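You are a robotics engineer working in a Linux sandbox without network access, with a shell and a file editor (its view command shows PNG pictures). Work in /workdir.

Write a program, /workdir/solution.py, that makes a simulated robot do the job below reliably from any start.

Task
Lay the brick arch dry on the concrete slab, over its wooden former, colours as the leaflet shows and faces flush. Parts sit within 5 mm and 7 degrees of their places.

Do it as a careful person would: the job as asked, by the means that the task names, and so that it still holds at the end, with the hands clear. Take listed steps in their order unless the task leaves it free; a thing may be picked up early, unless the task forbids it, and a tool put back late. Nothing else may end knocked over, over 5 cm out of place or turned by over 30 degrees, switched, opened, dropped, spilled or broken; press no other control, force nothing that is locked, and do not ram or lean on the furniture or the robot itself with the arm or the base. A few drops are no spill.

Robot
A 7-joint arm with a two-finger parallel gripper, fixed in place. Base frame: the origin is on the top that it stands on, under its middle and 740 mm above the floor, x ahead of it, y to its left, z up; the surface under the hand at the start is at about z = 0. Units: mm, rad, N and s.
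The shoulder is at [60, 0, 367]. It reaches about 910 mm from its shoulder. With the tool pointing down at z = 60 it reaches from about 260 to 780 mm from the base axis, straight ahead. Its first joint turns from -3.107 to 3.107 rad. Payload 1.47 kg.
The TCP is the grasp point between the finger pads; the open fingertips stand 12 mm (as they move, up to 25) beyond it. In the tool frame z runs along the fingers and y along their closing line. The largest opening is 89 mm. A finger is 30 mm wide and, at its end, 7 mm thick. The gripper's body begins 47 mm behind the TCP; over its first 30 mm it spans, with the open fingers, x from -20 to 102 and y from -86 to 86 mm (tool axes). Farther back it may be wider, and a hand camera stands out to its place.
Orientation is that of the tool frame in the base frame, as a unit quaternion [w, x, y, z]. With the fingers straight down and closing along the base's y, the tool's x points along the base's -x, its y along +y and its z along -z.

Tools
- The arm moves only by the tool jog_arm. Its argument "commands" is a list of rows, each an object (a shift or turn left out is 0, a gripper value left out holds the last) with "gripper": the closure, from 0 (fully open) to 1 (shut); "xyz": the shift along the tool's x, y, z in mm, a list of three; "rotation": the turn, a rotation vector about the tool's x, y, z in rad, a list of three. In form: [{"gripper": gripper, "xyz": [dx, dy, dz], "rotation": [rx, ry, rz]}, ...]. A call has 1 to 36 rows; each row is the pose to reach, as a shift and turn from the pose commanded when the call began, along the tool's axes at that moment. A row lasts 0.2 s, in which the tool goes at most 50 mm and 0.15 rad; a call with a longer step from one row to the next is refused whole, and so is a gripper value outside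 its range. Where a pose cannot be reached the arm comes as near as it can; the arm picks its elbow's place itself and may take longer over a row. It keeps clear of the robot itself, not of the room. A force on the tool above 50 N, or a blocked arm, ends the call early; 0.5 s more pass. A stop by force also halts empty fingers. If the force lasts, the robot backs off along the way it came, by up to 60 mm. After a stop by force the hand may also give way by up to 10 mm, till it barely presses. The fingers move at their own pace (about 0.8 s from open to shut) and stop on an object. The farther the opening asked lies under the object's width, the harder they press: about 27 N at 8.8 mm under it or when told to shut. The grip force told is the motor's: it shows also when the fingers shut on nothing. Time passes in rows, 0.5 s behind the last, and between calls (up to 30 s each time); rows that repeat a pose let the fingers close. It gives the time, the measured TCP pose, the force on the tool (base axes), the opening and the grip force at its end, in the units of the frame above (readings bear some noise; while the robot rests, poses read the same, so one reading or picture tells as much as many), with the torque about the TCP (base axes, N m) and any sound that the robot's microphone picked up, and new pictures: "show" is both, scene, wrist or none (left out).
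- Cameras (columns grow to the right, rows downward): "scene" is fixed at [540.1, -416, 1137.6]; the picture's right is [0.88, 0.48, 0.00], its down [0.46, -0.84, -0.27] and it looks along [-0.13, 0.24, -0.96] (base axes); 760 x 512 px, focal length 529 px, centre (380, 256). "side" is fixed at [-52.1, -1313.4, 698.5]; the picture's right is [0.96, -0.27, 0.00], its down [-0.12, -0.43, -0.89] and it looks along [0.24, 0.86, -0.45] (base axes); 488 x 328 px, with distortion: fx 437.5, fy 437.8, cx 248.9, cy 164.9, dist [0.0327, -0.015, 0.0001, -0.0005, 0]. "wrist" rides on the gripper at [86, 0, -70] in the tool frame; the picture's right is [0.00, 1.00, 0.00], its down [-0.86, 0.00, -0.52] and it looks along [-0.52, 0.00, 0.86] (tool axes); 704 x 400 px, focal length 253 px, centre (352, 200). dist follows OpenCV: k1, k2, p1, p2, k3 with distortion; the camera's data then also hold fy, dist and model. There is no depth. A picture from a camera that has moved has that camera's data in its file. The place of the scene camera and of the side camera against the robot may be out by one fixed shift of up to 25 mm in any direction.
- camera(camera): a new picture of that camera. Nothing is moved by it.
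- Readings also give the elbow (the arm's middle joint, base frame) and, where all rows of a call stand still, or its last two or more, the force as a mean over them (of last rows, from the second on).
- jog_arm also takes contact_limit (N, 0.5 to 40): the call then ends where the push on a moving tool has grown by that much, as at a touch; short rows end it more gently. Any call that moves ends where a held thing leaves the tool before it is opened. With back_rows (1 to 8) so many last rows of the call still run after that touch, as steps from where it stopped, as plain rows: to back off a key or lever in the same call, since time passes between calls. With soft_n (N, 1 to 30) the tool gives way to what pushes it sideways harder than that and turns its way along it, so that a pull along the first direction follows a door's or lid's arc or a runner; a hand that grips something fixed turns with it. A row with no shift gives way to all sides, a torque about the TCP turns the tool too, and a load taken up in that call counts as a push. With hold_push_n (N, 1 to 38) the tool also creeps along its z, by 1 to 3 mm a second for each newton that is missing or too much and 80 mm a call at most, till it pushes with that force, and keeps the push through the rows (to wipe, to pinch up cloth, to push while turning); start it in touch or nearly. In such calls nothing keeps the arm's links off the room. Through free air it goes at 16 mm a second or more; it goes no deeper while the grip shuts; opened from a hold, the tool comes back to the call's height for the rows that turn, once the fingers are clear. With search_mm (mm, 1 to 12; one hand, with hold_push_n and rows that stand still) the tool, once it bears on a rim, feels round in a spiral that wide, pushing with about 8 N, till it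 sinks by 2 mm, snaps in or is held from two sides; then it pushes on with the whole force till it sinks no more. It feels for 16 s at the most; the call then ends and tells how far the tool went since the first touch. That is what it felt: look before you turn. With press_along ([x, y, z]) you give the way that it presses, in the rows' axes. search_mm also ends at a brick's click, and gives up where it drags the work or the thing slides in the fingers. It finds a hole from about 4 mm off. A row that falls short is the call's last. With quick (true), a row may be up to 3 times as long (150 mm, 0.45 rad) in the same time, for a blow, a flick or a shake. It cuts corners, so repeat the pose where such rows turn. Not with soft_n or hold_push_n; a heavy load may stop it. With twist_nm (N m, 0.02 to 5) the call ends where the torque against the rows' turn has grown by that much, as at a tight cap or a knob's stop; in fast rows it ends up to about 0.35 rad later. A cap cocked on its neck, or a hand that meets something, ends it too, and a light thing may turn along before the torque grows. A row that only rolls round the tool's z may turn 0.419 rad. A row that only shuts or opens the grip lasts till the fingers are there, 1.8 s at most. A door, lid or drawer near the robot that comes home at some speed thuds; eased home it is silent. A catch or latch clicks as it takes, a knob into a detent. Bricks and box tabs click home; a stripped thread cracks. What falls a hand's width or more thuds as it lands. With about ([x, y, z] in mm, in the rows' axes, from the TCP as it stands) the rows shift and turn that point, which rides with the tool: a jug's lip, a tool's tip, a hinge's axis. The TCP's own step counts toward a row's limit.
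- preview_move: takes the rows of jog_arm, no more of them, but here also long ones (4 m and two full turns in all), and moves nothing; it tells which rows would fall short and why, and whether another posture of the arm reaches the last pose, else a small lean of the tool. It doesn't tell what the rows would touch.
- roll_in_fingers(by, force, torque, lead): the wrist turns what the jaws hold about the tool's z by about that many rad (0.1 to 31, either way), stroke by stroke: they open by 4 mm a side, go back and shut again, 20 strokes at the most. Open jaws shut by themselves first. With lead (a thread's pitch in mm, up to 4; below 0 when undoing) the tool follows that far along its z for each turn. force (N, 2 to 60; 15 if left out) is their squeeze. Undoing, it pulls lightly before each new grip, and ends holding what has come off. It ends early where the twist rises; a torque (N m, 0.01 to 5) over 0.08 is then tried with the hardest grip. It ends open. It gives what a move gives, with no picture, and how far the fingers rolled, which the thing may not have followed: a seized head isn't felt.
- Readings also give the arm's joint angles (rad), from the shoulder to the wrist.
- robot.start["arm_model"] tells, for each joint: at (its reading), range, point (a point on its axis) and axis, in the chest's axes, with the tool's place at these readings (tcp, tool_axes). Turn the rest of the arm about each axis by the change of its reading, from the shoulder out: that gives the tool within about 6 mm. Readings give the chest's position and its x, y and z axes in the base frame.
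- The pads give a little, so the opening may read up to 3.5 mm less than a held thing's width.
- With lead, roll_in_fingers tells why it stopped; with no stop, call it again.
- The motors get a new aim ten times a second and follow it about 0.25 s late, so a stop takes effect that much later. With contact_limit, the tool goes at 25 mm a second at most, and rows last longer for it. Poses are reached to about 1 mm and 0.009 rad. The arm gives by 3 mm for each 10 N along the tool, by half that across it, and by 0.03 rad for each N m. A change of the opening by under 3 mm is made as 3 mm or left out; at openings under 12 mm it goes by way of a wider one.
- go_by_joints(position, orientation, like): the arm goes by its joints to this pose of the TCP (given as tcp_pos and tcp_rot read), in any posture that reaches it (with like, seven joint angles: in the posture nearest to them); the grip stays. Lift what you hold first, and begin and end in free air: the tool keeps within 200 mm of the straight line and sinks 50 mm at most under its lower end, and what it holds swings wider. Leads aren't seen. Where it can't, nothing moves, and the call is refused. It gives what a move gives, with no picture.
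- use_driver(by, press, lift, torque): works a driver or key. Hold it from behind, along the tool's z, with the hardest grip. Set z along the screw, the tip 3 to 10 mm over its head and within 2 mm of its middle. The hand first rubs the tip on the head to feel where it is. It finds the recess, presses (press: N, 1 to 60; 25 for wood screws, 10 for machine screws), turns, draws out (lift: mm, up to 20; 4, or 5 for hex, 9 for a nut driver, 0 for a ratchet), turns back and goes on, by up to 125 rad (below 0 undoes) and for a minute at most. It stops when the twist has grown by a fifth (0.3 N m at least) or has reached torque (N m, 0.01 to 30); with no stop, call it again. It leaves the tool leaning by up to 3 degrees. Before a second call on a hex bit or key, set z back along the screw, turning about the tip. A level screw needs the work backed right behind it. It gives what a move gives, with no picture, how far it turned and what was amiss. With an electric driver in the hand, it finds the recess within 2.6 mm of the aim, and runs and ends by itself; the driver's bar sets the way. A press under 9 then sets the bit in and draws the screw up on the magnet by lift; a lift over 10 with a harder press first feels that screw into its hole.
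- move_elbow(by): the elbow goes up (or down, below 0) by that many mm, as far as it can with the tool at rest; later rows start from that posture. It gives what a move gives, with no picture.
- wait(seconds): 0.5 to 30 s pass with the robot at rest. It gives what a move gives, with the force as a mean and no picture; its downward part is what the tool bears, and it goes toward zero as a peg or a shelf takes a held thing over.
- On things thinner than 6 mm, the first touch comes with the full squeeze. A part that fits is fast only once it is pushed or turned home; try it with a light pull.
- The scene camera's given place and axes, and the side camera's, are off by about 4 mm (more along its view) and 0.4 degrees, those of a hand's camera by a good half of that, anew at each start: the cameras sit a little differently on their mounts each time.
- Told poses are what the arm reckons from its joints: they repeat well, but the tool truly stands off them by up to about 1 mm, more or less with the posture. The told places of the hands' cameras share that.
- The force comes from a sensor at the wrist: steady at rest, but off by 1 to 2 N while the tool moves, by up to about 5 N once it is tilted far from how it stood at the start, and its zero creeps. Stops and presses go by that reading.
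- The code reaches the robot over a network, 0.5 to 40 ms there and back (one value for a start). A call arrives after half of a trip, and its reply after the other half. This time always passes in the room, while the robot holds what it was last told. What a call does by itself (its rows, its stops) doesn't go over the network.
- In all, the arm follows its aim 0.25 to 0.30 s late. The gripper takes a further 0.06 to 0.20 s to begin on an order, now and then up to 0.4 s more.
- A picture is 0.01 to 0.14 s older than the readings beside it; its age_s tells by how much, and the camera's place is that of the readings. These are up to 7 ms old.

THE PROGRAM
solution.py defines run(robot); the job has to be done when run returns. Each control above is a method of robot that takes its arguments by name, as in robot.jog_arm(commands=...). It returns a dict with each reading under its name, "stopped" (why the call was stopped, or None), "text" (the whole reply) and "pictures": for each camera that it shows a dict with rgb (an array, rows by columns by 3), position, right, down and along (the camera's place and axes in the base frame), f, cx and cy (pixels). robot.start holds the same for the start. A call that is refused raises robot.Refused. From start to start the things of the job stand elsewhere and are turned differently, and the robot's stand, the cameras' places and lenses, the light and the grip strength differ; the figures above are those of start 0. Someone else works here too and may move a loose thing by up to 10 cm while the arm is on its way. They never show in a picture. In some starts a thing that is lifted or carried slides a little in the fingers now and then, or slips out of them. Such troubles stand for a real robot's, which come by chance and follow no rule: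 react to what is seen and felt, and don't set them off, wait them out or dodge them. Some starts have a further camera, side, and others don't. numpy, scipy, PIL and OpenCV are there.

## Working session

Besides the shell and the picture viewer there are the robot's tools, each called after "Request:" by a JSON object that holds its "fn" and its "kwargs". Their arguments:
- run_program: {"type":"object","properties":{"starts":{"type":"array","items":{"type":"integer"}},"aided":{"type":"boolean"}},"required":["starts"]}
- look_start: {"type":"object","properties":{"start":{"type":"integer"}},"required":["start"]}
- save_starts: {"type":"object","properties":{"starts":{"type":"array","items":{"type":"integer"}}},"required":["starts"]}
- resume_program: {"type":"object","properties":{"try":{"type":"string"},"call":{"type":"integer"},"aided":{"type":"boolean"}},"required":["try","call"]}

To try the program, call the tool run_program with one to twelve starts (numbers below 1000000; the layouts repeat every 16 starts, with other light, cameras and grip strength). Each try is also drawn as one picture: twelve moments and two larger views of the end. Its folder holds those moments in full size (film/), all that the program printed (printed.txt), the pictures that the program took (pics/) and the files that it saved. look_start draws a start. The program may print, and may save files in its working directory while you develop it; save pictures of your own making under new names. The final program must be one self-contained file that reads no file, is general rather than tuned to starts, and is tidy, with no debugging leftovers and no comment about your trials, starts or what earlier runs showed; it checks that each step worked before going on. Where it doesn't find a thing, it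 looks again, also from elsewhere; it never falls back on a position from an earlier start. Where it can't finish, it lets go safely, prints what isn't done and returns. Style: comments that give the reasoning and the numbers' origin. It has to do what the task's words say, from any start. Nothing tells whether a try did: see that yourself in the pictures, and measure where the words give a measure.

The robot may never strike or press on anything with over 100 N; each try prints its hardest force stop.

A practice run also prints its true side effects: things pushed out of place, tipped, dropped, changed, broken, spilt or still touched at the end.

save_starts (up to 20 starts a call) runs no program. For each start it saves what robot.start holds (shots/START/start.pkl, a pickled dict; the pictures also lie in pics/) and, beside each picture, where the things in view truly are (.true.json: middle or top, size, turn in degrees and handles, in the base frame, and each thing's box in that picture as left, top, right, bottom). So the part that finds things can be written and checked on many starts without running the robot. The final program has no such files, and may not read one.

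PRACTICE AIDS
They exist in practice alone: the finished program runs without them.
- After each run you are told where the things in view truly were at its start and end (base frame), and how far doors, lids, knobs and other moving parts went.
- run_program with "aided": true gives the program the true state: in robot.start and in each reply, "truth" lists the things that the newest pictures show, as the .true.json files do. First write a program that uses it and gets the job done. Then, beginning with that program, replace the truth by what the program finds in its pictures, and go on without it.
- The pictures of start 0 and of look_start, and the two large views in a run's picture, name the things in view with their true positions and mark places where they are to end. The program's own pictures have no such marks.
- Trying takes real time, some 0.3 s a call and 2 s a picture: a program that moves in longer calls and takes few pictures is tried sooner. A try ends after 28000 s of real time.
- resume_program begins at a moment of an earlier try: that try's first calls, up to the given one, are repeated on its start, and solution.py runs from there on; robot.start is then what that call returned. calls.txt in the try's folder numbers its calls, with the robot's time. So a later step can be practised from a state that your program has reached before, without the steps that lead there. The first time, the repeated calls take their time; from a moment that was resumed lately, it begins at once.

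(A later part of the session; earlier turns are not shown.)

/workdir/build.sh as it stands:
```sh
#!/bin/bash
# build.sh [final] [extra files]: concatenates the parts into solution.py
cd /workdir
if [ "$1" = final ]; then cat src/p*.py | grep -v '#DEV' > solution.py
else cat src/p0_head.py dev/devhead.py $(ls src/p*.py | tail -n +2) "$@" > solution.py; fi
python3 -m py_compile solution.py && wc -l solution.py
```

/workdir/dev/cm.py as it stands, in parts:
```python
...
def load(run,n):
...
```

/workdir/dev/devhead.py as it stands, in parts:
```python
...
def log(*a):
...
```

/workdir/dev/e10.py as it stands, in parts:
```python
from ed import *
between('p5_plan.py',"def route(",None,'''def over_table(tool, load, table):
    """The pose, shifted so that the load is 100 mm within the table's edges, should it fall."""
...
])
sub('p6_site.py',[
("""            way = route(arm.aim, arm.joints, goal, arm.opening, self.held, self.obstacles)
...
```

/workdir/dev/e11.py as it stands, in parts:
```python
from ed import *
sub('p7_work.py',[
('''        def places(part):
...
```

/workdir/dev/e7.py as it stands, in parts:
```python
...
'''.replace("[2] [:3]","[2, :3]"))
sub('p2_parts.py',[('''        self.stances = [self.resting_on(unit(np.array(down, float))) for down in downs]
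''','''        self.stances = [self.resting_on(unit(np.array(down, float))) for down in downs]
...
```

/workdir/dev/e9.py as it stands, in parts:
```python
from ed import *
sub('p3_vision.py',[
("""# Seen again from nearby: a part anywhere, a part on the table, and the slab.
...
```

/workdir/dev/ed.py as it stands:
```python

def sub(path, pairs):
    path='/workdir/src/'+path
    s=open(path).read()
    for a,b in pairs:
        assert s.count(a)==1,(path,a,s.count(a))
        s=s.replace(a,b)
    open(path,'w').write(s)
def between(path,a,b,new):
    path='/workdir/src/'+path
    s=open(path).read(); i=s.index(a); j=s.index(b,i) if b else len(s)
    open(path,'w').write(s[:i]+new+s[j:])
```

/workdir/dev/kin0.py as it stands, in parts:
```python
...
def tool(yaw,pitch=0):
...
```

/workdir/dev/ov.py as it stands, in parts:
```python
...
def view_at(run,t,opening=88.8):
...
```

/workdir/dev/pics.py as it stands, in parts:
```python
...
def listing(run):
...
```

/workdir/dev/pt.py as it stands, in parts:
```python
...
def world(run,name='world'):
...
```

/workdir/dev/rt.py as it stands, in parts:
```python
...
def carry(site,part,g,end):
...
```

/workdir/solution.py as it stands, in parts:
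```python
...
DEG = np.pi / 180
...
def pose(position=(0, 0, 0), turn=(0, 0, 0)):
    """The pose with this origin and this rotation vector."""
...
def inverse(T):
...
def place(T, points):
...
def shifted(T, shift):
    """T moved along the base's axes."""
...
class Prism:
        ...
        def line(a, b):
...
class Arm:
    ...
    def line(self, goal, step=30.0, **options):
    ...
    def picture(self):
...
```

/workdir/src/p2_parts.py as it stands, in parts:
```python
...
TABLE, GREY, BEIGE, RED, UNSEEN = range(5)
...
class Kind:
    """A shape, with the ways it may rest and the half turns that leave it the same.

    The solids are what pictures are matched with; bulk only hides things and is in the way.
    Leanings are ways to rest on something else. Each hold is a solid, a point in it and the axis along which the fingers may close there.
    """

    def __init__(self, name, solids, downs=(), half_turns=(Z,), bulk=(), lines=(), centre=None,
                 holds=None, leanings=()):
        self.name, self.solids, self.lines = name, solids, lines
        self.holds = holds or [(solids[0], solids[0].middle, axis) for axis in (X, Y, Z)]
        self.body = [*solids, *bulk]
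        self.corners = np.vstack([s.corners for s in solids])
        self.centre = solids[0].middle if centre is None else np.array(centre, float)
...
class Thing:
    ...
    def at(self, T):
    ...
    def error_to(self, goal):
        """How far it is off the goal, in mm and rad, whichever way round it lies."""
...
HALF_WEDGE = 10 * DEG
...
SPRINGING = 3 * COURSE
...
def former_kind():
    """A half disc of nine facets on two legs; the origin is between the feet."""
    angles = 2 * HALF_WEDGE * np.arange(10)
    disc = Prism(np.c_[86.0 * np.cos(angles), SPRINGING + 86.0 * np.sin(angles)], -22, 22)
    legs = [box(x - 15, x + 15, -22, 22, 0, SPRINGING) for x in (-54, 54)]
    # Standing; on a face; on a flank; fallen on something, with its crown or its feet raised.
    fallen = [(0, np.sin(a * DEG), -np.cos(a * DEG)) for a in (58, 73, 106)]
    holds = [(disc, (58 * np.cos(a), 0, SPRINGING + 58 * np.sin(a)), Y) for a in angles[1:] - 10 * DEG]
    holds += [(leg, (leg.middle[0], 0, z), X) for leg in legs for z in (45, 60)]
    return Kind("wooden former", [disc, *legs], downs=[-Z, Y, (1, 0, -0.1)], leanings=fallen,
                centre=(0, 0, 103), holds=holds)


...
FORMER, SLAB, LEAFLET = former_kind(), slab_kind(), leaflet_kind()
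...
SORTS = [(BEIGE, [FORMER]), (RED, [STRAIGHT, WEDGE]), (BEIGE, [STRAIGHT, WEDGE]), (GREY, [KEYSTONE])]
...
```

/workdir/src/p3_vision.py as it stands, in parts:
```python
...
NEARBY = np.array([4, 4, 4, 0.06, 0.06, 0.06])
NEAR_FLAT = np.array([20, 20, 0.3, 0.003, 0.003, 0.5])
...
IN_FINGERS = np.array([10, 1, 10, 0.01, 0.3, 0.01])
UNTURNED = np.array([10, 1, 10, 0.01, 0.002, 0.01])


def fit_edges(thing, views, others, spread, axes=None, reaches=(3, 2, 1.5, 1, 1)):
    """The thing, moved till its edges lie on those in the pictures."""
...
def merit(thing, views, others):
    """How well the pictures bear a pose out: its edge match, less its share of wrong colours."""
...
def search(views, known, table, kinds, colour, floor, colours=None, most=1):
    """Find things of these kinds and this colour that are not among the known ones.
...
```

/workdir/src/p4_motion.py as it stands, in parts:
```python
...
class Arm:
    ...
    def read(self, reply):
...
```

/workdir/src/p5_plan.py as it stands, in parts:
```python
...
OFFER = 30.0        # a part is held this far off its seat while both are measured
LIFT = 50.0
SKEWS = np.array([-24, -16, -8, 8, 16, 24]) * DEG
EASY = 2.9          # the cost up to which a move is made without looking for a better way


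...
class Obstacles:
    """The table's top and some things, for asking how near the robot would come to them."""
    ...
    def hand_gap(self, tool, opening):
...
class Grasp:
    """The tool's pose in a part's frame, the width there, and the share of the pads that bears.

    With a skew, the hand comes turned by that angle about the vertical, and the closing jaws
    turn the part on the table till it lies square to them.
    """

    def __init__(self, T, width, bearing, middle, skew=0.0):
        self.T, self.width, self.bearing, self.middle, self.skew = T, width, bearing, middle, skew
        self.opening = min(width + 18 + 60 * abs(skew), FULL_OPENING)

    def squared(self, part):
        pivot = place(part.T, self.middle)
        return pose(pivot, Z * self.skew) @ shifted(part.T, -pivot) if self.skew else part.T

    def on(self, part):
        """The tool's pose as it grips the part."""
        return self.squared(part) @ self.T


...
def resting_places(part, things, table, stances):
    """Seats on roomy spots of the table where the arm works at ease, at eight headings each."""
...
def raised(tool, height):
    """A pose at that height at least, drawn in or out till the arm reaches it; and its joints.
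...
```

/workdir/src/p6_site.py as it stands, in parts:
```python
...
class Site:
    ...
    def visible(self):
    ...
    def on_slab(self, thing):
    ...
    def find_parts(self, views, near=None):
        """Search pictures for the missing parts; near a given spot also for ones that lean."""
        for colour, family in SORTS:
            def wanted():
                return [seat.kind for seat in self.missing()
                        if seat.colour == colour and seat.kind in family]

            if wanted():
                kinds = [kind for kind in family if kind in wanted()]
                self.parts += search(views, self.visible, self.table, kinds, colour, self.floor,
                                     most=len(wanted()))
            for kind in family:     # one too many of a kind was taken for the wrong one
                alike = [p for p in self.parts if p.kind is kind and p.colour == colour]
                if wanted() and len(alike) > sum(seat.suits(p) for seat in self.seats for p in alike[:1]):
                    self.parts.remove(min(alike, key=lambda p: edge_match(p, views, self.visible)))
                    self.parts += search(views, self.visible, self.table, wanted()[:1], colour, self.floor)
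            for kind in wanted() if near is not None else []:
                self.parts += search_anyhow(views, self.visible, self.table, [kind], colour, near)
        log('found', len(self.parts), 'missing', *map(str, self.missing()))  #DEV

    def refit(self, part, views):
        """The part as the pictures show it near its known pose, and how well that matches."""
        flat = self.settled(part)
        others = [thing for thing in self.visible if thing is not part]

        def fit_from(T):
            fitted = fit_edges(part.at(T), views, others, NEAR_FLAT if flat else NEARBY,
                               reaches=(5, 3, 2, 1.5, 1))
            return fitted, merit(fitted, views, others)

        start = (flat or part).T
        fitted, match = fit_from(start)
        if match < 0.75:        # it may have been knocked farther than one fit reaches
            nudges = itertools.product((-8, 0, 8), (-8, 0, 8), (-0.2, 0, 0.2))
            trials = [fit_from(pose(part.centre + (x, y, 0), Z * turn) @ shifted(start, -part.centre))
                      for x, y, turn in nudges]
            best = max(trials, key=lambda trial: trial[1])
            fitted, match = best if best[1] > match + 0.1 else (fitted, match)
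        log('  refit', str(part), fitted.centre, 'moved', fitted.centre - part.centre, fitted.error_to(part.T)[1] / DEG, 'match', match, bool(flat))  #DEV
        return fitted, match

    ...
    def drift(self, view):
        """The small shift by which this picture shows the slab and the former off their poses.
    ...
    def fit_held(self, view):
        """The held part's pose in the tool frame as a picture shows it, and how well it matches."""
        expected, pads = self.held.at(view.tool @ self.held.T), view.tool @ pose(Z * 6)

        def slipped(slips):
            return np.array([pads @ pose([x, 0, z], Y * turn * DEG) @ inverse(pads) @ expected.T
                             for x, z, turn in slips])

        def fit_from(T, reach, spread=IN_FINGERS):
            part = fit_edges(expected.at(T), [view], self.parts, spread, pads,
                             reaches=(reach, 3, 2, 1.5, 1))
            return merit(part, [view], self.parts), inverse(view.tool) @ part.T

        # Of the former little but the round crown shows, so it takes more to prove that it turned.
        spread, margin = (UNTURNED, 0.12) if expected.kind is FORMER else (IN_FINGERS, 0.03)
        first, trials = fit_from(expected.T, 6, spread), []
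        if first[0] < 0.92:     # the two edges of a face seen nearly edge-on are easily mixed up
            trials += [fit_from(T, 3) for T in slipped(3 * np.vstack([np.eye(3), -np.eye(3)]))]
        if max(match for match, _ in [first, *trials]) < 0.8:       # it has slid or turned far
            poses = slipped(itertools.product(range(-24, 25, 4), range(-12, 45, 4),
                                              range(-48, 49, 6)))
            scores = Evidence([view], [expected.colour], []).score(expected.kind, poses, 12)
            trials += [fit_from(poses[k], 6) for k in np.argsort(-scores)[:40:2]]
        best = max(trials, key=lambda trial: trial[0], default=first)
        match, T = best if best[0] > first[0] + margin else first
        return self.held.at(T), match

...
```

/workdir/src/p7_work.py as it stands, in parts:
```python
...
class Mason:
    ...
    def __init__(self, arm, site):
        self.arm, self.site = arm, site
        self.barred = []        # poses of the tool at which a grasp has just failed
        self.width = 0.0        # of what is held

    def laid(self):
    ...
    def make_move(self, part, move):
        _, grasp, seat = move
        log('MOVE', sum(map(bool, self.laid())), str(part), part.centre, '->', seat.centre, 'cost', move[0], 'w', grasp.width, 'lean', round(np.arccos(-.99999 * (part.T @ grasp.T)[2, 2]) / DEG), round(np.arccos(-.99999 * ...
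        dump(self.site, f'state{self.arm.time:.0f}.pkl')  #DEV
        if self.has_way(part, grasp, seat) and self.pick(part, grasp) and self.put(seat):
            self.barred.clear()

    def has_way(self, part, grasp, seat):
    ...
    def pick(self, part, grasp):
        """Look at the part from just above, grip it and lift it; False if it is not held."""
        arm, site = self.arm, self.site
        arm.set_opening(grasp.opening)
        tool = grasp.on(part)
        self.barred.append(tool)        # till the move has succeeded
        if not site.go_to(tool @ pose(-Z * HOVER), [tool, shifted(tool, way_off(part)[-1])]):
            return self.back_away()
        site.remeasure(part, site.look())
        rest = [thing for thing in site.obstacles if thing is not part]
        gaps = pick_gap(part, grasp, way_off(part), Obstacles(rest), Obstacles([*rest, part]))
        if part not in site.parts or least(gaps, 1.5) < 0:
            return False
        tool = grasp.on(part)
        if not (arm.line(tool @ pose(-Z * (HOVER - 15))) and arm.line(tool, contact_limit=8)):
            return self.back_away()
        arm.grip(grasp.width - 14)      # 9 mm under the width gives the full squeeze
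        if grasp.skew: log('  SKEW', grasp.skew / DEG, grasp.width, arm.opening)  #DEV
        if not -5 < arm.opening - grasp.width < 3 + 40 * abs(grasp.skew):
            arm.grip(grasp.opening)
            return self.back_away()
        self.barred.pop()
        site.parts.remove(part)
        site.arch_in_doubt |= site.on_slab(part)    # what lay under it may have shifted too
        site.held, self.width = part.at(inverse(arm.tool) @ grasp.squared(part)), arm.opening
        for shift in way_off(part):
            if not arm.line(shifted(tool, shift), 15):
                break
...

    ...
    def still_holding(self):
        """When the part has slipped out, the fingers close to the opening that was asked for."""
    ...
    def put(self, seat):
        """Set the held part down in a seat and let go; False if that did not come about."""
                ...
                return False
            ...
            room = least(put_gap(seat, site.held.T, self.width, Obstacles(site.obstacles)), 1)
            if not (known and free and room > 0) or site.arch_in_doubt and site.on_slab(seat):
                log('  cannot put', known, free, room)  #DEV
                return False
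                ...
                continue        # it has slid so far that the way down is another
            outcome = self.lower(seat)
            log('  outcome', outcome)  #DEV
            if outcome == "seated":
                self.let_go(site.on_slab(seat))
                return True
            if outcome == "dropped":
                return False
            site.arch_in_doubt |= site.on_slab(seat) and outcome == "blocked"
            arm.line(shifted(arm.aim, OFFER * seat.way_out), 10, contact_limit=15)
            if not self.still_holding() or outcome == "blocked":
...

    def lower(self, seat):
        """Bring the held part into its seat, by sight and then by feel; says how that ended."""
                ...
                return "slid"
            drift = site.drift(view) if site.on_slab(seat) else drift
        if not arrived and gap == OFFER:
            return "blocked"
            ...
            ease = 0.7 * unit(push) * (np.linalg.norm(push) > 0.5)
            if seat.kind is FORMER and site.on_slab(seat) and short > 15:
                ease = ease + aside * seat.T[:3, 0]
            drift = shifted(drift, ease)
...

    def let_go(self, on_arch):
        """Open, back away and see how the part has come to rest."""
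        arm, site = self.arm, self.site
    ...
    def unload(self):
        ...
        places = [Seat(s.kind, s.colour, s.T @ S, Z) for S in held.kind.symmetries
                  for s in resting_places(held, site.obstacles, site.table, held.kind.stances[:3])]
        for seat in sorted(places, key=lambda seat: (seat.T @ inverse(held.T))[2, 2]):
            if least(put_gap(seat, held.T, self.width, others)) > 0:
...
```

```bash
cd /workdir; grep -v "^    jog" runs/017_start404/log.txt | grep -v "slid?\|  at \|  held" | cut -c1-220 | tail -32; grep -h SKEW runs/*/log.txt; grep -H DROPPED runs/01[2-57]*/log.txt | cut -c6-
```

```text
MOVE 0 wooden former [-200.83 -154.99   22.  ] -> [ -63. -301.   22.] cost 4.66 w 30.0 lean 0 0 real 1815.01
  refit wooden former [-202.12 -143.12   21.39] moved [-1.29 11.88 -0.61] 11.78 match -0.32 True
found 15 missing wooden former
found 16 missing
MOVE 0 wooden former [-153.74 -165.19   72.71] -> [ -63.   -301.     86.87] cost 5.3 w 44.0 lean 50 66 real 1910.58
  refit wooden former [-154.06 -165.05   71.82] moved [-0.32  0.14 -0.89] 0.95 match 0.93 False
  REFUSED [-1.46 -0.02 -0.19  2.66 -0.74  1.19 -0.44] [-1.31  0.12  0.    2.35 -0.81  1.59  2.62]
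  outcome seated
  refit wooden former [ -62.76 -301.72   86.89] moved [ 0.84 -0.08 -0.24] 0.55 match -0.39 True
found 16 missing
  LAID []
MOVE 0 wooden former [-189.42 -244.09   86.84] -> [435.5    3.87 124.19] cost 1.78 w 44.0 lean 44 40 real 1974.91
  refit wooden former [-181.81 -249.76   86.86] moved [ 7.61 -5.67  0.01] 4.77 match 0.48 True
found 15 missing wooden former
found 16 missing
MOVE 0 wooden former [-176.85 -252.48   86.91] -> [435.5    3.87 124.19] cost 2.0 w 44.0 lean 24 60 real 1999.33
  refit wooden former [-175.17 -250.43   86.87] moved [ 1.68  2.05 -0.03] 2.25 match 0.39 True
found 15 missing wooden former
found 16 missing
MOVE 0 wooden former [-177.21 -252.56   86.85] -> [435.5    3.87 124.19] cost 2.0 w 44.0 lean 24 60 real 2022.42
  refit wooden former [-175.59 -250.55   86.91] moved [1.62 2.01 0.06] 0.19 match 0.37 True
found 16 missing
MOVE 0 wooden former [ 327.28 -339.     22.01] -> [ 137. -501.  103.] cost 3.72 w 30.0 lean 20 70 real 2045.41
  refit wooden former [ 327.4  -336.44   21.97] moved [ 0.11  2.55 -0.04] 1.49 match -0.67 True
found 15 missing wooden former
found 15 missing wooden former
found 15 missing wooden former
found 15 missing wooden former
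found 15 missing wooden former
found 15 missing wooden former
found 15 missing wooden former
end 2249.54 135.16
  SKEW -8.0 68.0 71.4
  SKEW -8.0 56.76 58.5
  SKEW -8.0 50.0 50.0
  SKEW -8.0 50.0 50.0
  SKEW 8.0 68.0 68.4
  SKEW 8.0 68.0 68.3
  SKEW -8.0 68.0 71.5
  SKEW -8.0 68.0 71.6
  SKEW -8.0 56.76 58.0
  SKEW -8.0 50.0 50.0
  SKEW 16.0 68.0 78.8
012_start5/log.txt:  DROPPED [ 192.88 -251.59  238.18]
012_start5/log.txt:  DROPPED [ 223.54 -332.55  232.24]
012_start5/log.txt:  DROPPED [524.08 124.21  71.15]
012_start5/log.txt:  DROPPED [ 422.62 -213.43  225.82]
013_start12/log.txt:  DROPPED [471.74 262.76 218.74]
013_start12/log.txt:  DROPPED [320.82 -44.66 188.44]
013_start12/log.txt:  DROPPED [302.33  -7.94 208.78]
013_start9/log.txt:  DROPPED [474.18 425.76 159.83]
014_start103/log.txt:  DROPPED [256.39 -62.73  70.44]
015_start201/log.txt:  DROPPED [374.2  407.3  249.58]
015_start201/log.txt:  DROPPED [ 387.37 -258.23   85.58]
015_start207/log.txt:  DROPPED [ 368.97 -247.17  235.74]
015_start209/log.txt:  DROPPED [ 302.71 -265.32  228.24]
015_start209/log.txt:  DROPPED [ 358.22 -205.36  266.63]
015_start211/log.txt:  DROPPED [ 444.82 -153.31   63.99]
015_start211/log.txt:  DROPPED [ 279.63 -410.35   85.69]
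015_start211/log.txt:  DROPPED [797.51 201.89  86.81]
015_start211/log.txt:  DROPPED [384.73 195.69 320.15]
015_start211/log.txt:  DROPPED [766.01  82.29 333.19]
015_start211/log.txt:  DROPPED [  81.19 -411.7    72.83]
017_start403/log.txt:  DROPPED [676.69 262.9  117.26]
017_start404/log.txt:  DROPPED [  11.42 -401.25  216.44]
017_start405/log.txt:  DROPPED [592.52 -96.28  61.86]
017_start407/log.txt:  DROPPED [452.89  47.97 165.88]
017_start411/log.txt:  DROPPED [305.17 209.98 178.2 ]
017_start411/log.txt:  DROPPED [400.33 175.54 250.72]
017_start414/log.txt:  DROPPED [ 419.51 -147.89  109.95]
017_start415/log.txt:  DROPPED [ 359.84 -215.35  169.38]
017_start415/log.txt:  DROPPED [ 381.41 -208.44   63.02]
```

```bash
cd /workdir; cat dev/pics.py dev/ov.py dev/devhead.py; ls runs/017_start404 runs/017_start404/pics | head -20; sed -n 1,60p runs/017_start404/calls.txt | cut -c1-100 | tail -8; python - <<'E'
import json,glob
for f in glob.glob('/workdir/shots/4/pics/*scene.true.json'): 
    d=json.load(open(f)); print([t for t in (d if isinstance(d,list) else d.values()) if 'former' in str(t)])
E
```

```text
# pics.py run cols scale t0-t1 ...: montage of the wrist pictures taken in these spans of robot time -> v/a.png
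import sys,glob,cv2,numpy as np,os
def listing(run):
    ts=[float(l.split()[1]) for l in open(run+'/calls.txt') if l.split()[-1]=='camera']
    fs=sorted(glob.glob(run+'/pics/*_wrist.png'),key=lambda f:int(os.path.basename(f).split('_')[0]))[1:]
    return list(zip(ts,fs))
if __name__=='__main__':
    run='/workdir/runs/'+sys.argv[1]; cols=int(sys.argv[2]); sc=float(sys.argv[3]); ims=[]
    for t,f in listing(run):
        if any(float(a.split('-')[0])<=t<=float(a.split('-')[1]) for a in sys.argv[4:]):
            im=cv2.resize(cv2.imread(f),None,fx=sc,fy=sc,interpolation=cv2.INTER_AREA if sc<1 else cv2.INTER_CUBIC)
            cv2.putText(im,f'{t} {os.path.basename(f)[:-10]}',(4,14),0,.5,(0,255,255)); ims.append(im)
    ims+=[ims[0]*0]*(-len(ims)%cols)
    cv2.imwrite('/workdir/v/a.png',np.vstack([np.hstack(ims[k:k+cols]) for k in range(0,len(ims),cols)]))
# ov.py run state t [t..]: the wrist pictures at these robot times with the dumped state's edges drawn in
import re; from pt import *; import pics as P; from cm import load,balance
def view_at(run,t,opening=88.8):
    L=open(f'/workdir/runs/{run}/log.txt').read().splitlines()
    v=[float(x) for x in re.findall(r'-?\d+\.?\d*(?:e-?\d+)?',next(l for l in L if l.startswith('slab')))]
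    f=min(P.listing('/workdir/runs/'+run),key=lambda p:abs(p[0]-t))[1]
    return View(load(run,int(f.split('/')[-1][:-10])),balance(run),pose(v[6:9],np.array(v[9:12])/1000),opening)
def overlay(v,things,vis,sc=1):
    im=cv2.resize(v.rgb.astype(np.uint8)[...,::-1],None,fx=sc,fy=sc)
    for t in things:
        p,_,off,c,_=v.edges(t,vis,2)
        for (x,y),o,cc in zip((v.project(p)[0]+.5)*sc,off,c): cv2.circle(im,(int(x),int(y)),1,(0,255,0) if abs(o)<1.3 and cc>8 else (255,0,255),-1)
    return im
if __name__=='__main__':
    run=sys.argv[1]; s=world(run,sys.argv[2]); ims=[overlay(view_at(run,float(t)),s.parts,s.visible) for t in sys.argv[3:]]
    ims+=[ims[0]*0]*(len(ims)%2*(len(ims)>1))
    cv2.imwrite('/workdir/v/a.png',np.vstack([np.hstack(ims[k:k+2]) for k in range(0,len(ims),2)]))

DEBUG = False
import time as _time
np.set_printoptions(precision=2, suppress=True, linewidth=200, legacy='1.25')
def log(*a):
    with open('log.txt', 'a') as f:
        print(*[round(x, 2) if isinstance(x, float) else x for x in a], file=f)
T0 = _time.time()
def dump(site, name):
    import pickle
    if site.table is not None:
        pickle.dump((site.table, [([STRAIGHT, WEDGE, KEYSTONE, FORMER, SLAB, LEAFLET].index(k.kind), k.colour, k.T) for k in site.visible[2:]]), open(name, 'wb'))
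runs/017_start404:
calls.txt
film
film.png
last.pkl
log.txt
pics
printed.txt
solution.py
state286.pkl
state319.pkl
state349.pkl
state418.pkl
state439.pkl
state458.pkl
state467.pkl
state58.pkl
state87.pkl
world.pkl

53 87.2 s camera
54 91.7 s jog_arm
55 95.9 s go_by_joints
56 95.9 s preview_move
57 97.3 s jog_arm
58 97.3 s camera
59 98.3 s jog_arm
60 101.7 s jog_arm
[[{'name': 'wooden former', 'centre': [211.0, -198.0, 50.0], 'size': [169.0, 44.0, 175.0], 'yaw': 43.0, 'tilt': 70, 'foot_top_z': [0.0, 101.0], 'box': [197, 142, 292, 230]}, {'name': 'red straight brick', 'centre': [575.0, -74.0, 15.0], 'size': [68.0, 50.0, 30.0], 'yaw': 51.0, 'tilt': 0, 'foot_top_z': [0.0, 30.0], 'box': [370, 300, 409, 332]}, {'name': 'red straight brick', 'centre': [430.0, -204.0, 15.0], 'size': [68.0, 50.0, 30.0], 'yaw': 103.0, 'tilt': 0, 'foot_top_z': [0.0, 30.0], 'box': [273, 264, 317, 307]}, {'name': 'beige straight brick', 'centre': [312.0, 64.0, 15.0], 'size': [68.0, 50.0, 30.0], 'yaw': 45.0, 'tilt': 0, 'foot_top_z': [0.0, 30.0], 'box': [363, 156, 401, 191]}, {'name': 'beige straight brick', 'centre': [697.0, -11.0, 15.0], 'size': [68.0, 50.0, 30.0], 'yaw': 131.0, 'tilt': 0, 'foot_top_z': [0.0, 30.0], 'box': [432, 333, 468, 376]}, {'name': 'red straight brick', 'centre': [196.0, -366.0, 15.0], 'size': [68.0, 50.0, 30.0], 'yaw': -148.0, 'tilt': 0, 'foot_top_z': [0.0, 30.0], 'box': [147, 208, 193, 247]}, {'name': 'red straight brick', 'centre': [758.0, 70.0, 15.0], 'size': [68.0, 50.0, 30.0], 'yaw': -2.0, 'tilt': 0, 'foot_top_z': [0.0, 30.0], 'box': [481, 338, 524, 382]}, {'name': 'beige wedge brick', 'centre': [304.0, -231.0, 20.0], 'size': [53.0, 50.0, 66.0], 'yaw': 57.0, 'tilt': 80, 'foot_top_z': [-11.0, 52.0], 'box': [235, 226, 271, 254]}, {'name': 'beige wedge brick', 'centre': [587.0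, 222.0, 20.0], 'size': [53.0, 50.0, 66.0], 'yaw': 50.0, 'tilt': 80, 'foot_top_z': [-11.0, 52.0], 'box': [502, 230, 540, 263]}, {'name': 'red wedge brick', 'centre': [143.0, -305.0, 20.0], 'size': [53.0, 50.0, 66.0], 'yaw': 48.0, 'tilt': 80, 'foot_top_z': [-11.0, 52.0], 'box': [163, 172, 201, 208]}, {'name': 'red wedge brick', 'centre': [688.0, 334.0, 20.0], 'size': [53.0, 50.0, 66.0], 'yaw': 60.0, 'tilt': 80, 'foot_top_z': [-11.0, 52.0], 'box': [576, 245, 617, 275]}, {'name': 'beige wedge brick', 'centre': [260.0, -446.0, 33.0], 'size': [53.0, 50.0, 66.0], 'yaw': 172.0, 'tilt': 0, 'foot_top_z': [0.0, 66.0], 'box': [121, 251, 164, 286]}, {'name': 'beige wedge brick', 'centre': [695.0, 150.0, 33.0], 'size': [53.0, 50.0, 66.0], 'yaw': 12.0, 'tilt': 0, 'foot_top_z': [0.0, 66.0], 'box': [504, 288, 544, 326]}, {'name': 'red wedge brick', 'centre': [529.0, 306.0, 33.0], 'size': [53.0, 50.0, 66.0], 'yaw': -148.0, 'tilt': 0, 'foot_top_z': [0.0, 66.0], 'box': [525, 179, 562, 219]}, {'name': 'red wedge brick', 'centre': [318.0, 177.0, 33.0], 'size': [53.0, 50.0, 66.0], 'yaw': 176.0, 'tilt': 0, 'foot_top_z': [0.0, 66.0], 'box': [416, 124, 449, 163]}, {'name': 'grey keystone', 'centre': [696.0, 468.0, 42.0], 'size': [59.0, 50.0, 84.0], 'yaw': -47.0, 'tilt': 0, 'foot_top_z': [0.0, 84.0], 'box': [635, 205, 683, 244]}]]
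```

```bash
cd /workdir/dev; python pics.py 017_start404 3 0.7 85-135; grep -v "^    jog" ../runs/017_start404/log.txt | grep -v "slid?\|  at \|  held" | cut -c1-220 | head -28
```

```text
start 1348.1
slab [435.59   4.02  21.19] [ 0.   -0.    0.79] mount [-0.31  0.05  2.21] [0.69 2.91 0.15] 17 leaflet [495.74 435.43  50.86] 0.97
found 16 missing
MOVE 0 wooden former [ 221.98 -208.29   55.82] -> [435.5    3.87 124.19] cost 2.01 w 44.0 lean 70 0 real 1501.43
  refit wooden former [ 222.72 -208.13   56.18] moved [0.73 0.16 0.37] 4.42 match 0.97 False
MOVE 0 wooden former [ 222.72 -208.13   56.18] -> [435.5    3.87 124.19] cost 2.04 w 44.0 lean 70 0 real 1531.74
  refit wooden former [ 224.09 -207.35   56.75] moved [1.37 0.78 0.57] 0.64 match 0.97 False
  drift [-0.22  0.2  -0.2 ] [-0.01  0.2   0.17] 0.89
  outcome blocked
  outcome blocked
  outcome blocked
  outcome blocked
  outcome blocked
  outcome blocked
  NO ROUTE [  23.48 -415.68  184.02]
  DROPPED [  11.42 -401.25  216.44]
  ARCH [[99], [172.9, 6.4], [148.1, 58.5], [215.6, 0.5], [158.3, 0.5], [189.8, 6.4], [167.4, 58.5], [190.4, 4.8], [194.9, 11.6], [266.3, 61.2], [286.2, 76.0], [267.0, 40.4], [269.4, 41.5], [279.6, 52.5], [291.2, 52.6], [
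found 16 missing
MOVE 0 red straight brick [758.77  70.6   15.05] -> [ 512. -151.   15.] cost 0.86 w 68.0 lean 0 0 real 1771.54
  refit red straight brick [757.58  70.68  14.86] moved [-1.19  0.08 -0.19] 0.14 match 0.96 True
  outcome seated
  refit red straight brick [ 513.81 -152.66   14.94] moved [ 1.69 -1.07  0.08] 0.55 match 0.97 True
  LAID []
MOVE 0 wooden former [-200.83 -154.99   22.  ] -> [ -63. -301.   22.] cost 4.66 w 30.0 lean 0 0 real 1815.01
  refit wooden former [-202.12 -143.12   21.39] moved [-1.29 11.88 -0.61] 11.78 match -0.32 True
found 15 missing wooden former
found 16 missing
MOVE 0 wooden former [-153.74 -165.19   72.71] -> [ -63.   -301.     86.87] cost 5.3 w 44.0 lean 50 66 real 1910.58
```

View /workdir/v/a.png

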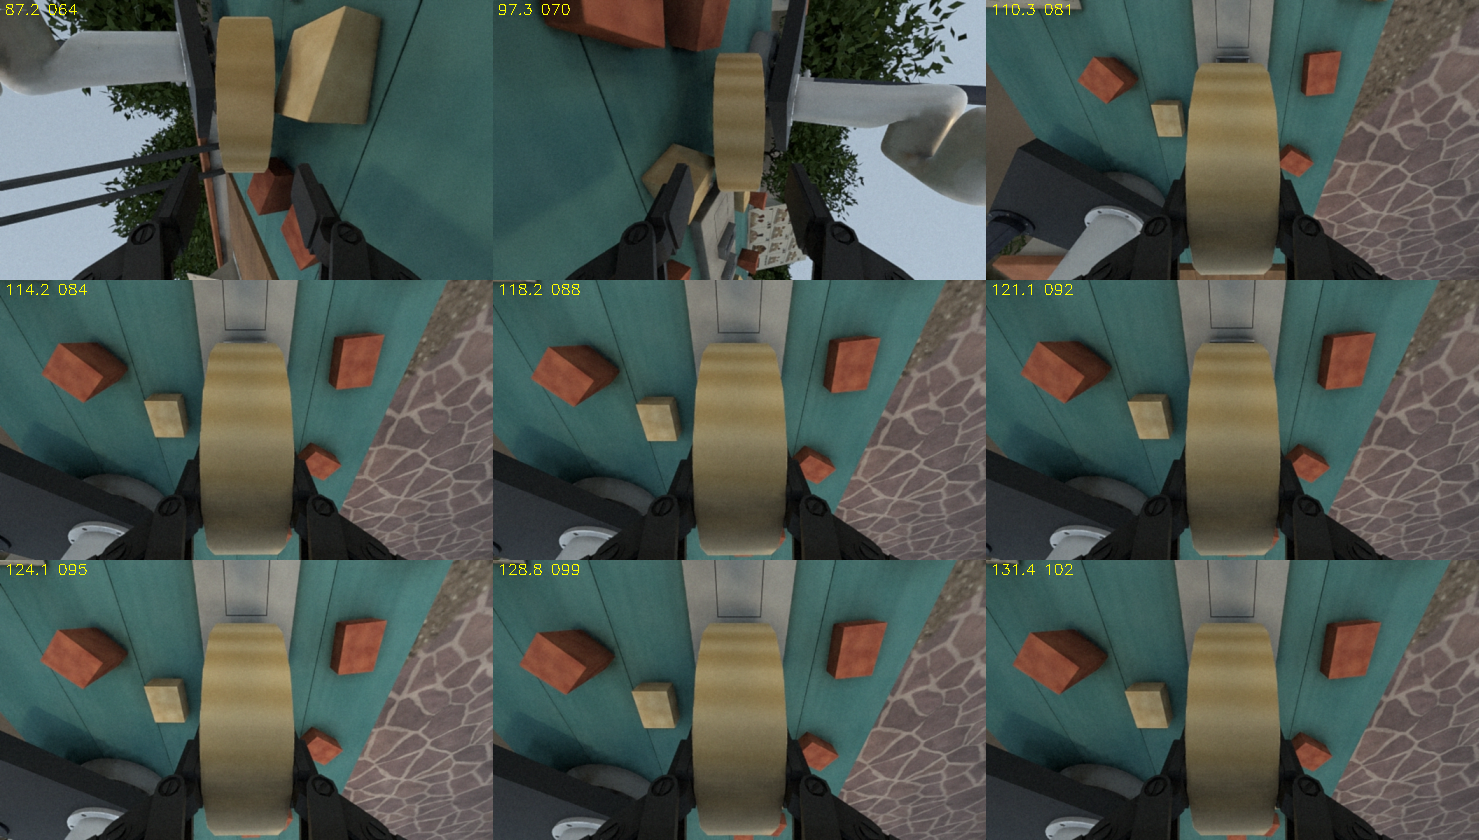

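View /workdir/runs/017_start404/film.png

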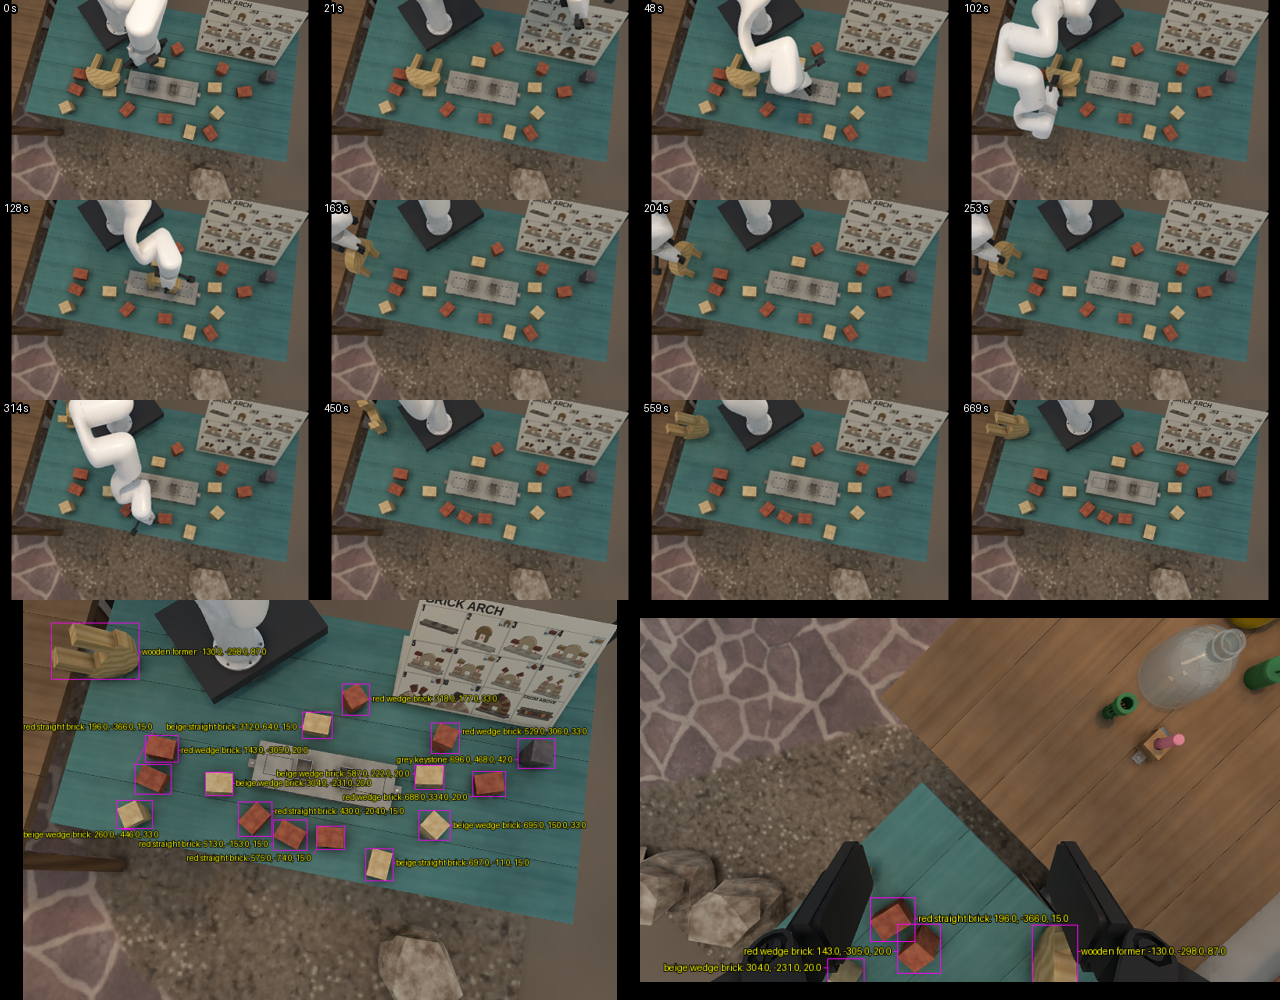

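```bash
cd /workdir/dev; cat > carry.py <<'E'
# carry.py 'run glob': per try, swings and seconds between the grip and the first in-hand look
import sys,glob,re,numpy as np
for a in sys.argv[1:]:
  allr=[]
  for f in sorted(glob.glob(f'/workdir/runs/{a}/log.txt')):
    L=open(f).read().splitlines(); out=[]; on=False
    for l in L:
        if l.startswith('MOVE'): st=0; n=0; t0=None; lifts=0
        elif l.startswith('  refit') and 'st' in dir() and st==0: st=1
        elif l.startswith('    jog') and 'st' in dir() and st in(1,2):
            w=l.split(); t=float(w[2] if w[1]=='swing' else w[1])
            if st==1 and w[1]!='swing' and w[2]=='1': st=2; t0=t
            elif st==2: n+=w[1]=='swing'; lifts+=w[1]!='swing'; t1=t
        elif l.startswith('  held') and st==2: st=3; out.append((lifts,n,t1-t0))
    allr+=out; print(f[14:-8],' '.join(f'{a}+{b}' for a,b,c in out))
  print(np.mean(allr,0))
E
python carry.py '017*'; python carry.py '015*' | tail -1; cat inject.py
```

```text
017_start400 2+3 2+1 2+2 2+1 2+2 2+2 2+2 2+2 2+3 2+2 2+2 2+2 2+2 2+1 2+2 2+1
017_start402 2+4 2+1 2+2 2+1 2+1 2+2 2+1 2+1 2+2 2+2 2+3 2+2 2+2 2+3 2+3 2+3 2+3
017_start403 2+3 2+1 2+1 2+1 2+1 2+2 2+1 2+1 2+1 2+1 2+2 2+2 2+2 2+2 2+1 2+1 2+2
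017_start404 2+2 2+2 4+0
017_start405 2+2 2+1 2+1 2+1 2+2 2+2 2+1 2+2 2+3 2+2 2+2 2+2 2+2 2+2 2+2 2+1 2+2 2+1
017_start407 2+3 3+2 2+3 2+1 2+2 2+1 2+2 2+3 2+1 2+3 2+4 2+1 2+3 2+2 2+1 2+2 2+2 2+2 2+3 2+2
017_start408 2+2 2+3 2+2 2+2 2+2 2+2 2+2 2+1 2+1 2+1 2+1 2+3 2+2 2+1 2+2 2+1 2+3 2+3 2+2
017_start411 2+3 2+1 2+3 2+1 2+2 2+2 2+1 2+1 2+1 2+3 2+2 2+1
017_start412 2+3 2+1 2+1 2+1 2+2 2+2 2+2 2+2 4+0 2+2 2+2 2+2 2+3 2+2 2+2 2+3 2+2
017_start413 2+2 2+1 2+1 2+3 2+1 2+1 3+1 2+2
017_start414 2+2 2+2 2+1 2+2 2+2 2+3 2+2 2+3 2+3 2+2 2+2 2+3 2+3 2+2 2+3 2+3 2+2 2+2 2+3
017_start415 2+2 2+1 2+1 2+2 2+1 2+2 2+1 2+1 2+1 2+3 2+3 2+2 2+2 2+3 2+1 2+2 2+2
[2.03278689 1.8852459  7.35300546]
[2.00444444 1.69777778 8.088     ]


# practice only: lets go of the held part now and then, to exercise the recovery
_run = run
def run(robot):
    rng = np.random.default_rng(int(robot.start["pictures"]["wrist"]["rgb"].sum()))
    sites = []; init = Site.__init__
    def remember(self, arm): init(self, arm); sites.append(self)
    Site.__init__ = remember
    def hooked(name, p):
        plain = getattr(Arm, name)
        def method(arm, *a, **k):
            ok = plain(arm, *a, **k)
            site = sites[0]
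            if site.held and arm.opening > arm.wanted + 5 and rng.random() < p and Obstacles(site.obstacles).hand_gap(arm.tool, arm.opening + 14) > 2:
                log('  INJECT', name, site.in_hand.centre); w = arm.wanted; arm.grip(min(w + 28, 88.8)); arm.grip(w)
            return ok
        setattr(Arm, name, method)
    hooked('swing', 0.17); hooked('line', 0.015)
    _run(robot)
```

```bash
cd /workdir/dev; cat > e12.py <<'E'
from ed import *
sub('p2_parts.py',[
('''    # Standing; on a face; on a flank; fallen on something, with its crown or its feet raised.
    fallen = [(0, np.sin(a * DEG), -np.cos(a * DEG)) for a in (58, 73, 106)]
    holds = [(disc, (58 * np.cos(a), 0, SPRINGING + 58 * np.sin(a)), Y) for a in angles[1:] - 10 * DEG]
    holds += [(leg, (leg.middle[0], 0, z), X) for leg in legs for z in (45, 60)]
    return Kind("wooden former", [disc, *legs], downs=[-Z, Y, (1, 0, -0.1)], leanings=fallen,
                centre=(0, 0, 103), holds=holds)
''','''    facets = [np.array([np.cos(a), 0, np.sin(a)]) for a in angles[1:] - HALF_WEDGE]
    holds = [(disc, SPRINGING * Z + 58 * facet, Y) for facet in facets]
    holds += [(leg, (leg.middle[0], 0, z), X) for leg in legs for z in (45, 60)]
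    # It may have fallen on something, with its crown or its feet raised, or rolled on to a facet.
    fallen = [(0, np.sin(a * DEG), -np.cos(a * DEG)) for a in (58, 73, 106)] + facets[:5]
    return Kind("wooden former", [disc, *legs], downs=[-Z, Y], leanings=fallen,
                centre=(0, 0, 103), holds=holds)
'''),
('''    Leanings are ways to rest on something else. Each hold is a solid, a point in it and the axis along which the fingers may close there.
''','''    Leanings are further ways to be found lying, in which it is never set down. Each hold is a
    solid, a point in it and the axis along which the fingers may close there.
'''),
])
sub('p3_vision.py',[
('''UNTURNED = np.array([10, 1, 10, 0.01, 0.002, 0.01])
''','''# Seen edge-on, the former's round crown tells next to nothing of a turn about its own axis, y.
UNTURNED = np.array([1, 1, 1, 1, 0.007, 1])
'''),
])
sub('p6_site.py',[
('''        spread, margin = (UNTURNED, 0.12) if expected.kind is FORMER else (IN_FINGERS, 0.03)
        first, trials = fit_from(expected.T, 6, spread), []
''','''        restraint, margin = (UNTURNED, 0.12) if expected.kind is FORMER else (1, 0.03)
        first, trials = fit_from(expected.T, 6, IN_FINGERS * restraint), []
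'''),
('''        def fit_from(T):
            fitted = fit_edges(part.at(T), views, others, NEAR_FLAT if flat else NEARBY,
                               reaches=(5, 3, 2, 1.5, 1))
''','''        restraint = UNTURNED if part.kind is FORMER and len(views) == 1 else 1

        def fit_from(T):
            spread, axes = ((NEAR_FLAT, None) if flat else
                            (NEARBY * restraint, T @ pose(part.kind.centre)))
            fitted = fit_edges(part.at(T), views, others, spread, axes, reaches=(5, 3, 2, 1.5, 1))
'''),
('''        others = [thing for thing in self.visible if thing is not part]

        restraint''','''        others = [thing for thing in self.visible if thing is not part]
        restraint'''),
('''        """Search pictures for the missing parts; near a given spot also for ones that lean."""
        for colour, family in SORTS:
''','''        """Search pictures for the missing parts; near a given spot also for ones that lean.

        The former, which is the first sort, is too large to be made out in one close picture.
        """
        for colour, family in SORTS[len(views) == 1:]:
'''),
])
sub('p7_work.py',[
('''        self.width = 0.0        # of what is held
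''','''        self.shunned = []       # places on the table where the held part could not be set down
        self.width = 0.0        # of what is held
'''),
('''        if not -5 < arm.opening - grasp.width < 3 + 40 * abs(grasp.skew):
''','''        if not -5 < arm.opening - grasp.width < 3 + SKEW_WIDENING * abs(grasp.skew):
'''),
('''        site.held, self.width = part.at(inverse(arm.tool) @ grasp.squared(part)), arm.opening
''','''        site.held = part.at(inverse(arm.tool) @ grasp.squared(part, arm.opening))
        self.width, self.shunned = arm.opening, []
'''),
('''        arm, site = self.arm, self.site
        for _ in range(5):
            end = seat.T''','''        arm, site = self.arm, self.site
        in_arch = site.on_slab(seat)
        for _ in range(5):
            end = seat.T'''),
('''            if not (known and free and room > 0) or site.arch_in_doubt and site.on_slab(seat):
''','''            if not (free and room > 0) or in_arch and (site.arch_in_doubt or not known):
'''),
('''            outcome = self.lower(seat)
''','''            outcome = self.lower(seat) if in_arch else self.set_down(seat)
'''),
('''                self.let_go(site.on_slab(seat))
''','''                self.let_go(in_arch)
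'''),
('''            site.arch_in_doubt |= site.on_slab(seat) and outcome == "blocked"
''','''            site.arch_in_doubt |= in_arch and outcome == "blocked"
'''),
('''            drift = site.drift(view) if site.on_slab(seat) else drift
''','''            drift = site.drift(view)
'''),
('''            if seat.kind is FORMER and site.on_slab(seat) and short > 15:
''','''            if seat.kind is FORMER and short > 15:
'''),
('''    def let_go(self, on_arch):
''','''    def set_down(self, seat):
        """Lower the held part by feel till it rests on the table; says how that ended.

        However it may sit in the fingers, it touches less than 45 mm before it should.
        """
        arm, site = self.arm, self.site
        end = seat.T @ inverse(site.held.T)
        spare = min(Obstacles(site.obstacles).hand_gap(end, self.width) - 1, 25)
        if all(arm.line(shifted(end, gap * Z), contact_limit=6) for gap in (OFFER, 8)):
            arm.line(shifted(end, -spare * Z), 2, contact_limit=4)
        touched, short = arm.stopped, arm.tool[2, 3] - end[2, 3]
        if not self.still_holding():
            return "dropped"
        log('  set down', short, arm.force, bool(touched))  #DEV
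        return "seated" if short < (45 if touched else 3) else "blocked"

    def let_go(self, on_arch):
'''),
('''                  for s in resting_places(held, site.obstacles, site.table, held.kind.stances[:3])]
''','''                  for s in resting_places(site.in_hand, site.obstacles + self.shunned, site.table,
                                          held.kind.stances)]
'''),
('''                self.put(seat)
                return
''','''                self.shunned.append(seat)
                self.put(seat)
                return
'''),
])
sub('p5_plan.py',[
('''SKEWS = np.array([-24, -16, -8, 8, 16, 24]) * DEG
''','''SKEWS = np.array([-24, -16, -8, 8, 16, 24]) * DEG
SKEW_WIDENING = 40.0    # mm of opening for each rad, when the 30 mm wide pads bear with their edges
'''),
('''    turn the part on the table till it lies square to them.
''','''    turn the part on the table till it lies square to them, or till it jams between them.
'''),
('''    def squared(self, part):
        pivot = place(part.T, self.middle)
        return pose(pivot, Z * self.skew) @ shifted(part.T, -pivot) if self.skew else part.T
''','''    def squared(self, part, opening=0.0):
        """The part's pose once the jaws have closed on it, or have stopped at this opening."""
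        jammed = np.clip((opening - self.width) / SKEW_WIDENING, 0, abs(self.skew))
        pivot = place(part.T, self.middle)
        return pose(pivot, Z * (self.skew - np.sign(self.skew) * jammed)) @ shifted(part.T, -pivot)
'''),
])
E
python e12.py && cd .. && ./build.sh; grep -n "UNTURNED" solution.py
```

```text
2148 solution.py
597:UNTURNED = np.array([1, 1, 1, 1, 0.007, 1])
1629:        restraint = UNTURNED if part.kind is FORMER and len(views) == 1 else 1
1759:        restraint, margin = (UNTURNED, 0.12) if expected.kind is FORMER else (1, 0.03)
```

```bash
cd /workdir/dev; ls; cat t2.py cm.py
```

```text
carry.py
cm.py
col.py
devhead.py
e1.py
e10.py
e11.py
e12.py
e2.py
e3.py
e4.py
e5.py
e6.py
e7.py
e8.py
e9.py
ed.py
exp1.py
fz.py
hand.py
inject.py
it.py
it2.py
kin0.py
m1.py
m2.py
m3.py
meas.py
mkheld.py
mont.py
ov.py
pics.py
pt.py
rt.py
summ.py
survey_run.py
t.py
t1.py
t2.py
t3.py
t4.py
t5.py
t6.py
t7.py
th.py
th2.py
vt.py
vt2.py
w7.py
why.py
x.npy
from ov import *
solution.log=print
run='013_start12'; s=world(run,'state408'); s.balance=None
p=min(s.parts,key=lambda p:np.linalg.norm(p.centre-[305,-10,97])); print(p,p.centre); s.parts.remove(p)
ts=[t for t,f in P.listing('/workdir/runs/'+run) if 423<t<448.5]; print(ts)
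views=[view_at(run,t) for t in ts[-6:]]; t0=time.time(); s.check_arch(views); print(time.time()-t0,[ (str(p),p.centre.round(1),round(p.settled().error_to(p.T)[1]/DEG)) for p in s.parts if s.on_slab(p)])
# cm.py run n n ...: colour map beside the picture, cropped to the middle
import sys,json,cv2,numpy as np
sys.path.insert(0,'/workdir'); from solution import *
import glob
def load(run,n):
    f=f'/workdir/runs/{run}/pics/{n:03d}_wrist'
    p=json.load(open(f+'.json')); p['rgb']=cv2.imread(f+'.png')[...,::-1]; p['opening']=88.8
    return p
def balance(run):
    fs=sorted(glob.glob(f'/workdir/runs/{run}/pics/*_wrist.png'))[1:12]
    return np.median([h for h in (table_hue(cv2.imread(f)[...,::-1]) for f in fs) if h],0)
PAL=np.array([[0,120,120],[128,128,128],[220,200,120],[200,40,30],[0,0,0]],np.uint8)
if __name__=='__main__':
    run=sys.argv[1]; b=balance(run); rows=[]
    for n in sys.argv[2:]:
        p=load(run,int(n)); v=View(p,b)
        w,y,g=hues(p['rgb'])
        wm=cv2.applyColorMap(np.clip((w-b[0]-0.3)/0.9*255,0,255).astype(np.uint8),cv2.COLORMAP_JET)[...,::-1]
        rows.append(np.hstack([cv2.resize(i[60:300,180:500],None,fx=1.4,fy=1.4,interpolation=cv2.INTER_NEAREST) for i in (p['rgb'],PAL[v.colours],wm)]))
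    cv2.imwrite('/workdir/v/a.png',np.vstack(rows)[...,::-1]); print(b)
```

```bash
cd /workdir/dev; cat > t8.py <<'E'
# offline: search for the former in the survey pictures of tries (and in a late span)
from ov import *
import re
def survey_views(run):
    L=open(f'/workdir/runs/{run}/log.txt').read().splitlines()
    k=next(i for i,l in enumerate(L) if l.startswith('slab')); w=L[k-1].split(); t=float(w[2] if w[1]=='swing' else w[1])
    return [view_at(run,tt) for tt,f in P.listing('/workdir/runs/'+run) if tt<t+3]
for run in sys.argv[1:]:
    run,*span=run.split(':')
    s=world(run); f=[p for p in s.parts if p.kind is FORMER][0]
    views=[view_at(run,tt) for tt,_ in P.listing('/workdir/runs/'+run) if float(span[0])<tt<float(span[1])] if span else survey_views(run)
    t0=time.time(); r=search(views,s.fixtures+([p for p in s.parts if p is not f] if span else []),s.table,[FORMER],BEIGE,s.floor)
    print(run,len(views),[(p.centre.round(),p.T[2,:3].round(2),(p.error_to(f.T)/[1,DEG]).round(1),round(merit(p,views,s.visible[:4]),2)) for p in r],round(time.time()-t0,1),flush=True)
E
(python t8.py 017_start404 017_start404:470:560 017_start400 017_start407 017_start413 > ../v/o1.txt & python t8.py 014_start100 013_start4 017_start411 017_start415 017_start402 >../v/o2.txt; wait); cat ../v/o1.txt ../v/o2.txt
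```

```text
017_start404 17 [(array([ 222., -208.,   56.]), array([-0.  , -0.94,  0.34]), array([0., 0.]), 0.98)] 12.3
017_start404 23 [(array([-126., -288.,   75.]), array([-0.64,  0.  , -0.77]), array([357.6, 125.4]), 0.96)] 4.9
017_start400 18 [(array([  22., -223.,  104.]), array([0., 0., 1.]), array([0., 0.]), 0.88)] 9.8
017_start407 18 [(array([ 193., -248.,  103.]), array([-0.,  0.,  1.]), array([0., 0.]), 0.89)] 5.3
017_start413 17 [(array([ 389., -157.,  103.]), array([-0.,  0.,  1.]), array([0., 0.]), 0.98)] 9.5
014_start100 17 [(array([ 221., -210.,   56.]), array([ 0.  , -0.94,  0.34]), array([0., 0.]), 0.98)] 12.3
013_start4 17 [(array([ 222., -208.,   55.]), array([-0.  , -0.94,  0.34]), array([4.8, 3. ]), 0.98)] 9.0
017_start411 18 [(array([ 222., -182.,  103.]), array([0., 0., 1.]), array([0., 0.]), 0.95)] 6.4
017_start415 17 [(array([ 150., -480.,  103.]), array([ 0., -0.,  1.]), array([0., 0.]), 0.98)] 6.7
017_start402 18 [(array([  74., -212.,  104.]), array([-0.,  0.,  1.]), array([0., 0.]), 0.96)] 10.3
```

```bash
cd /workdir; cp solution.py v/solution_e12.py; ./build.sh dev/inject.py
```

```text
2168 solution.py
```

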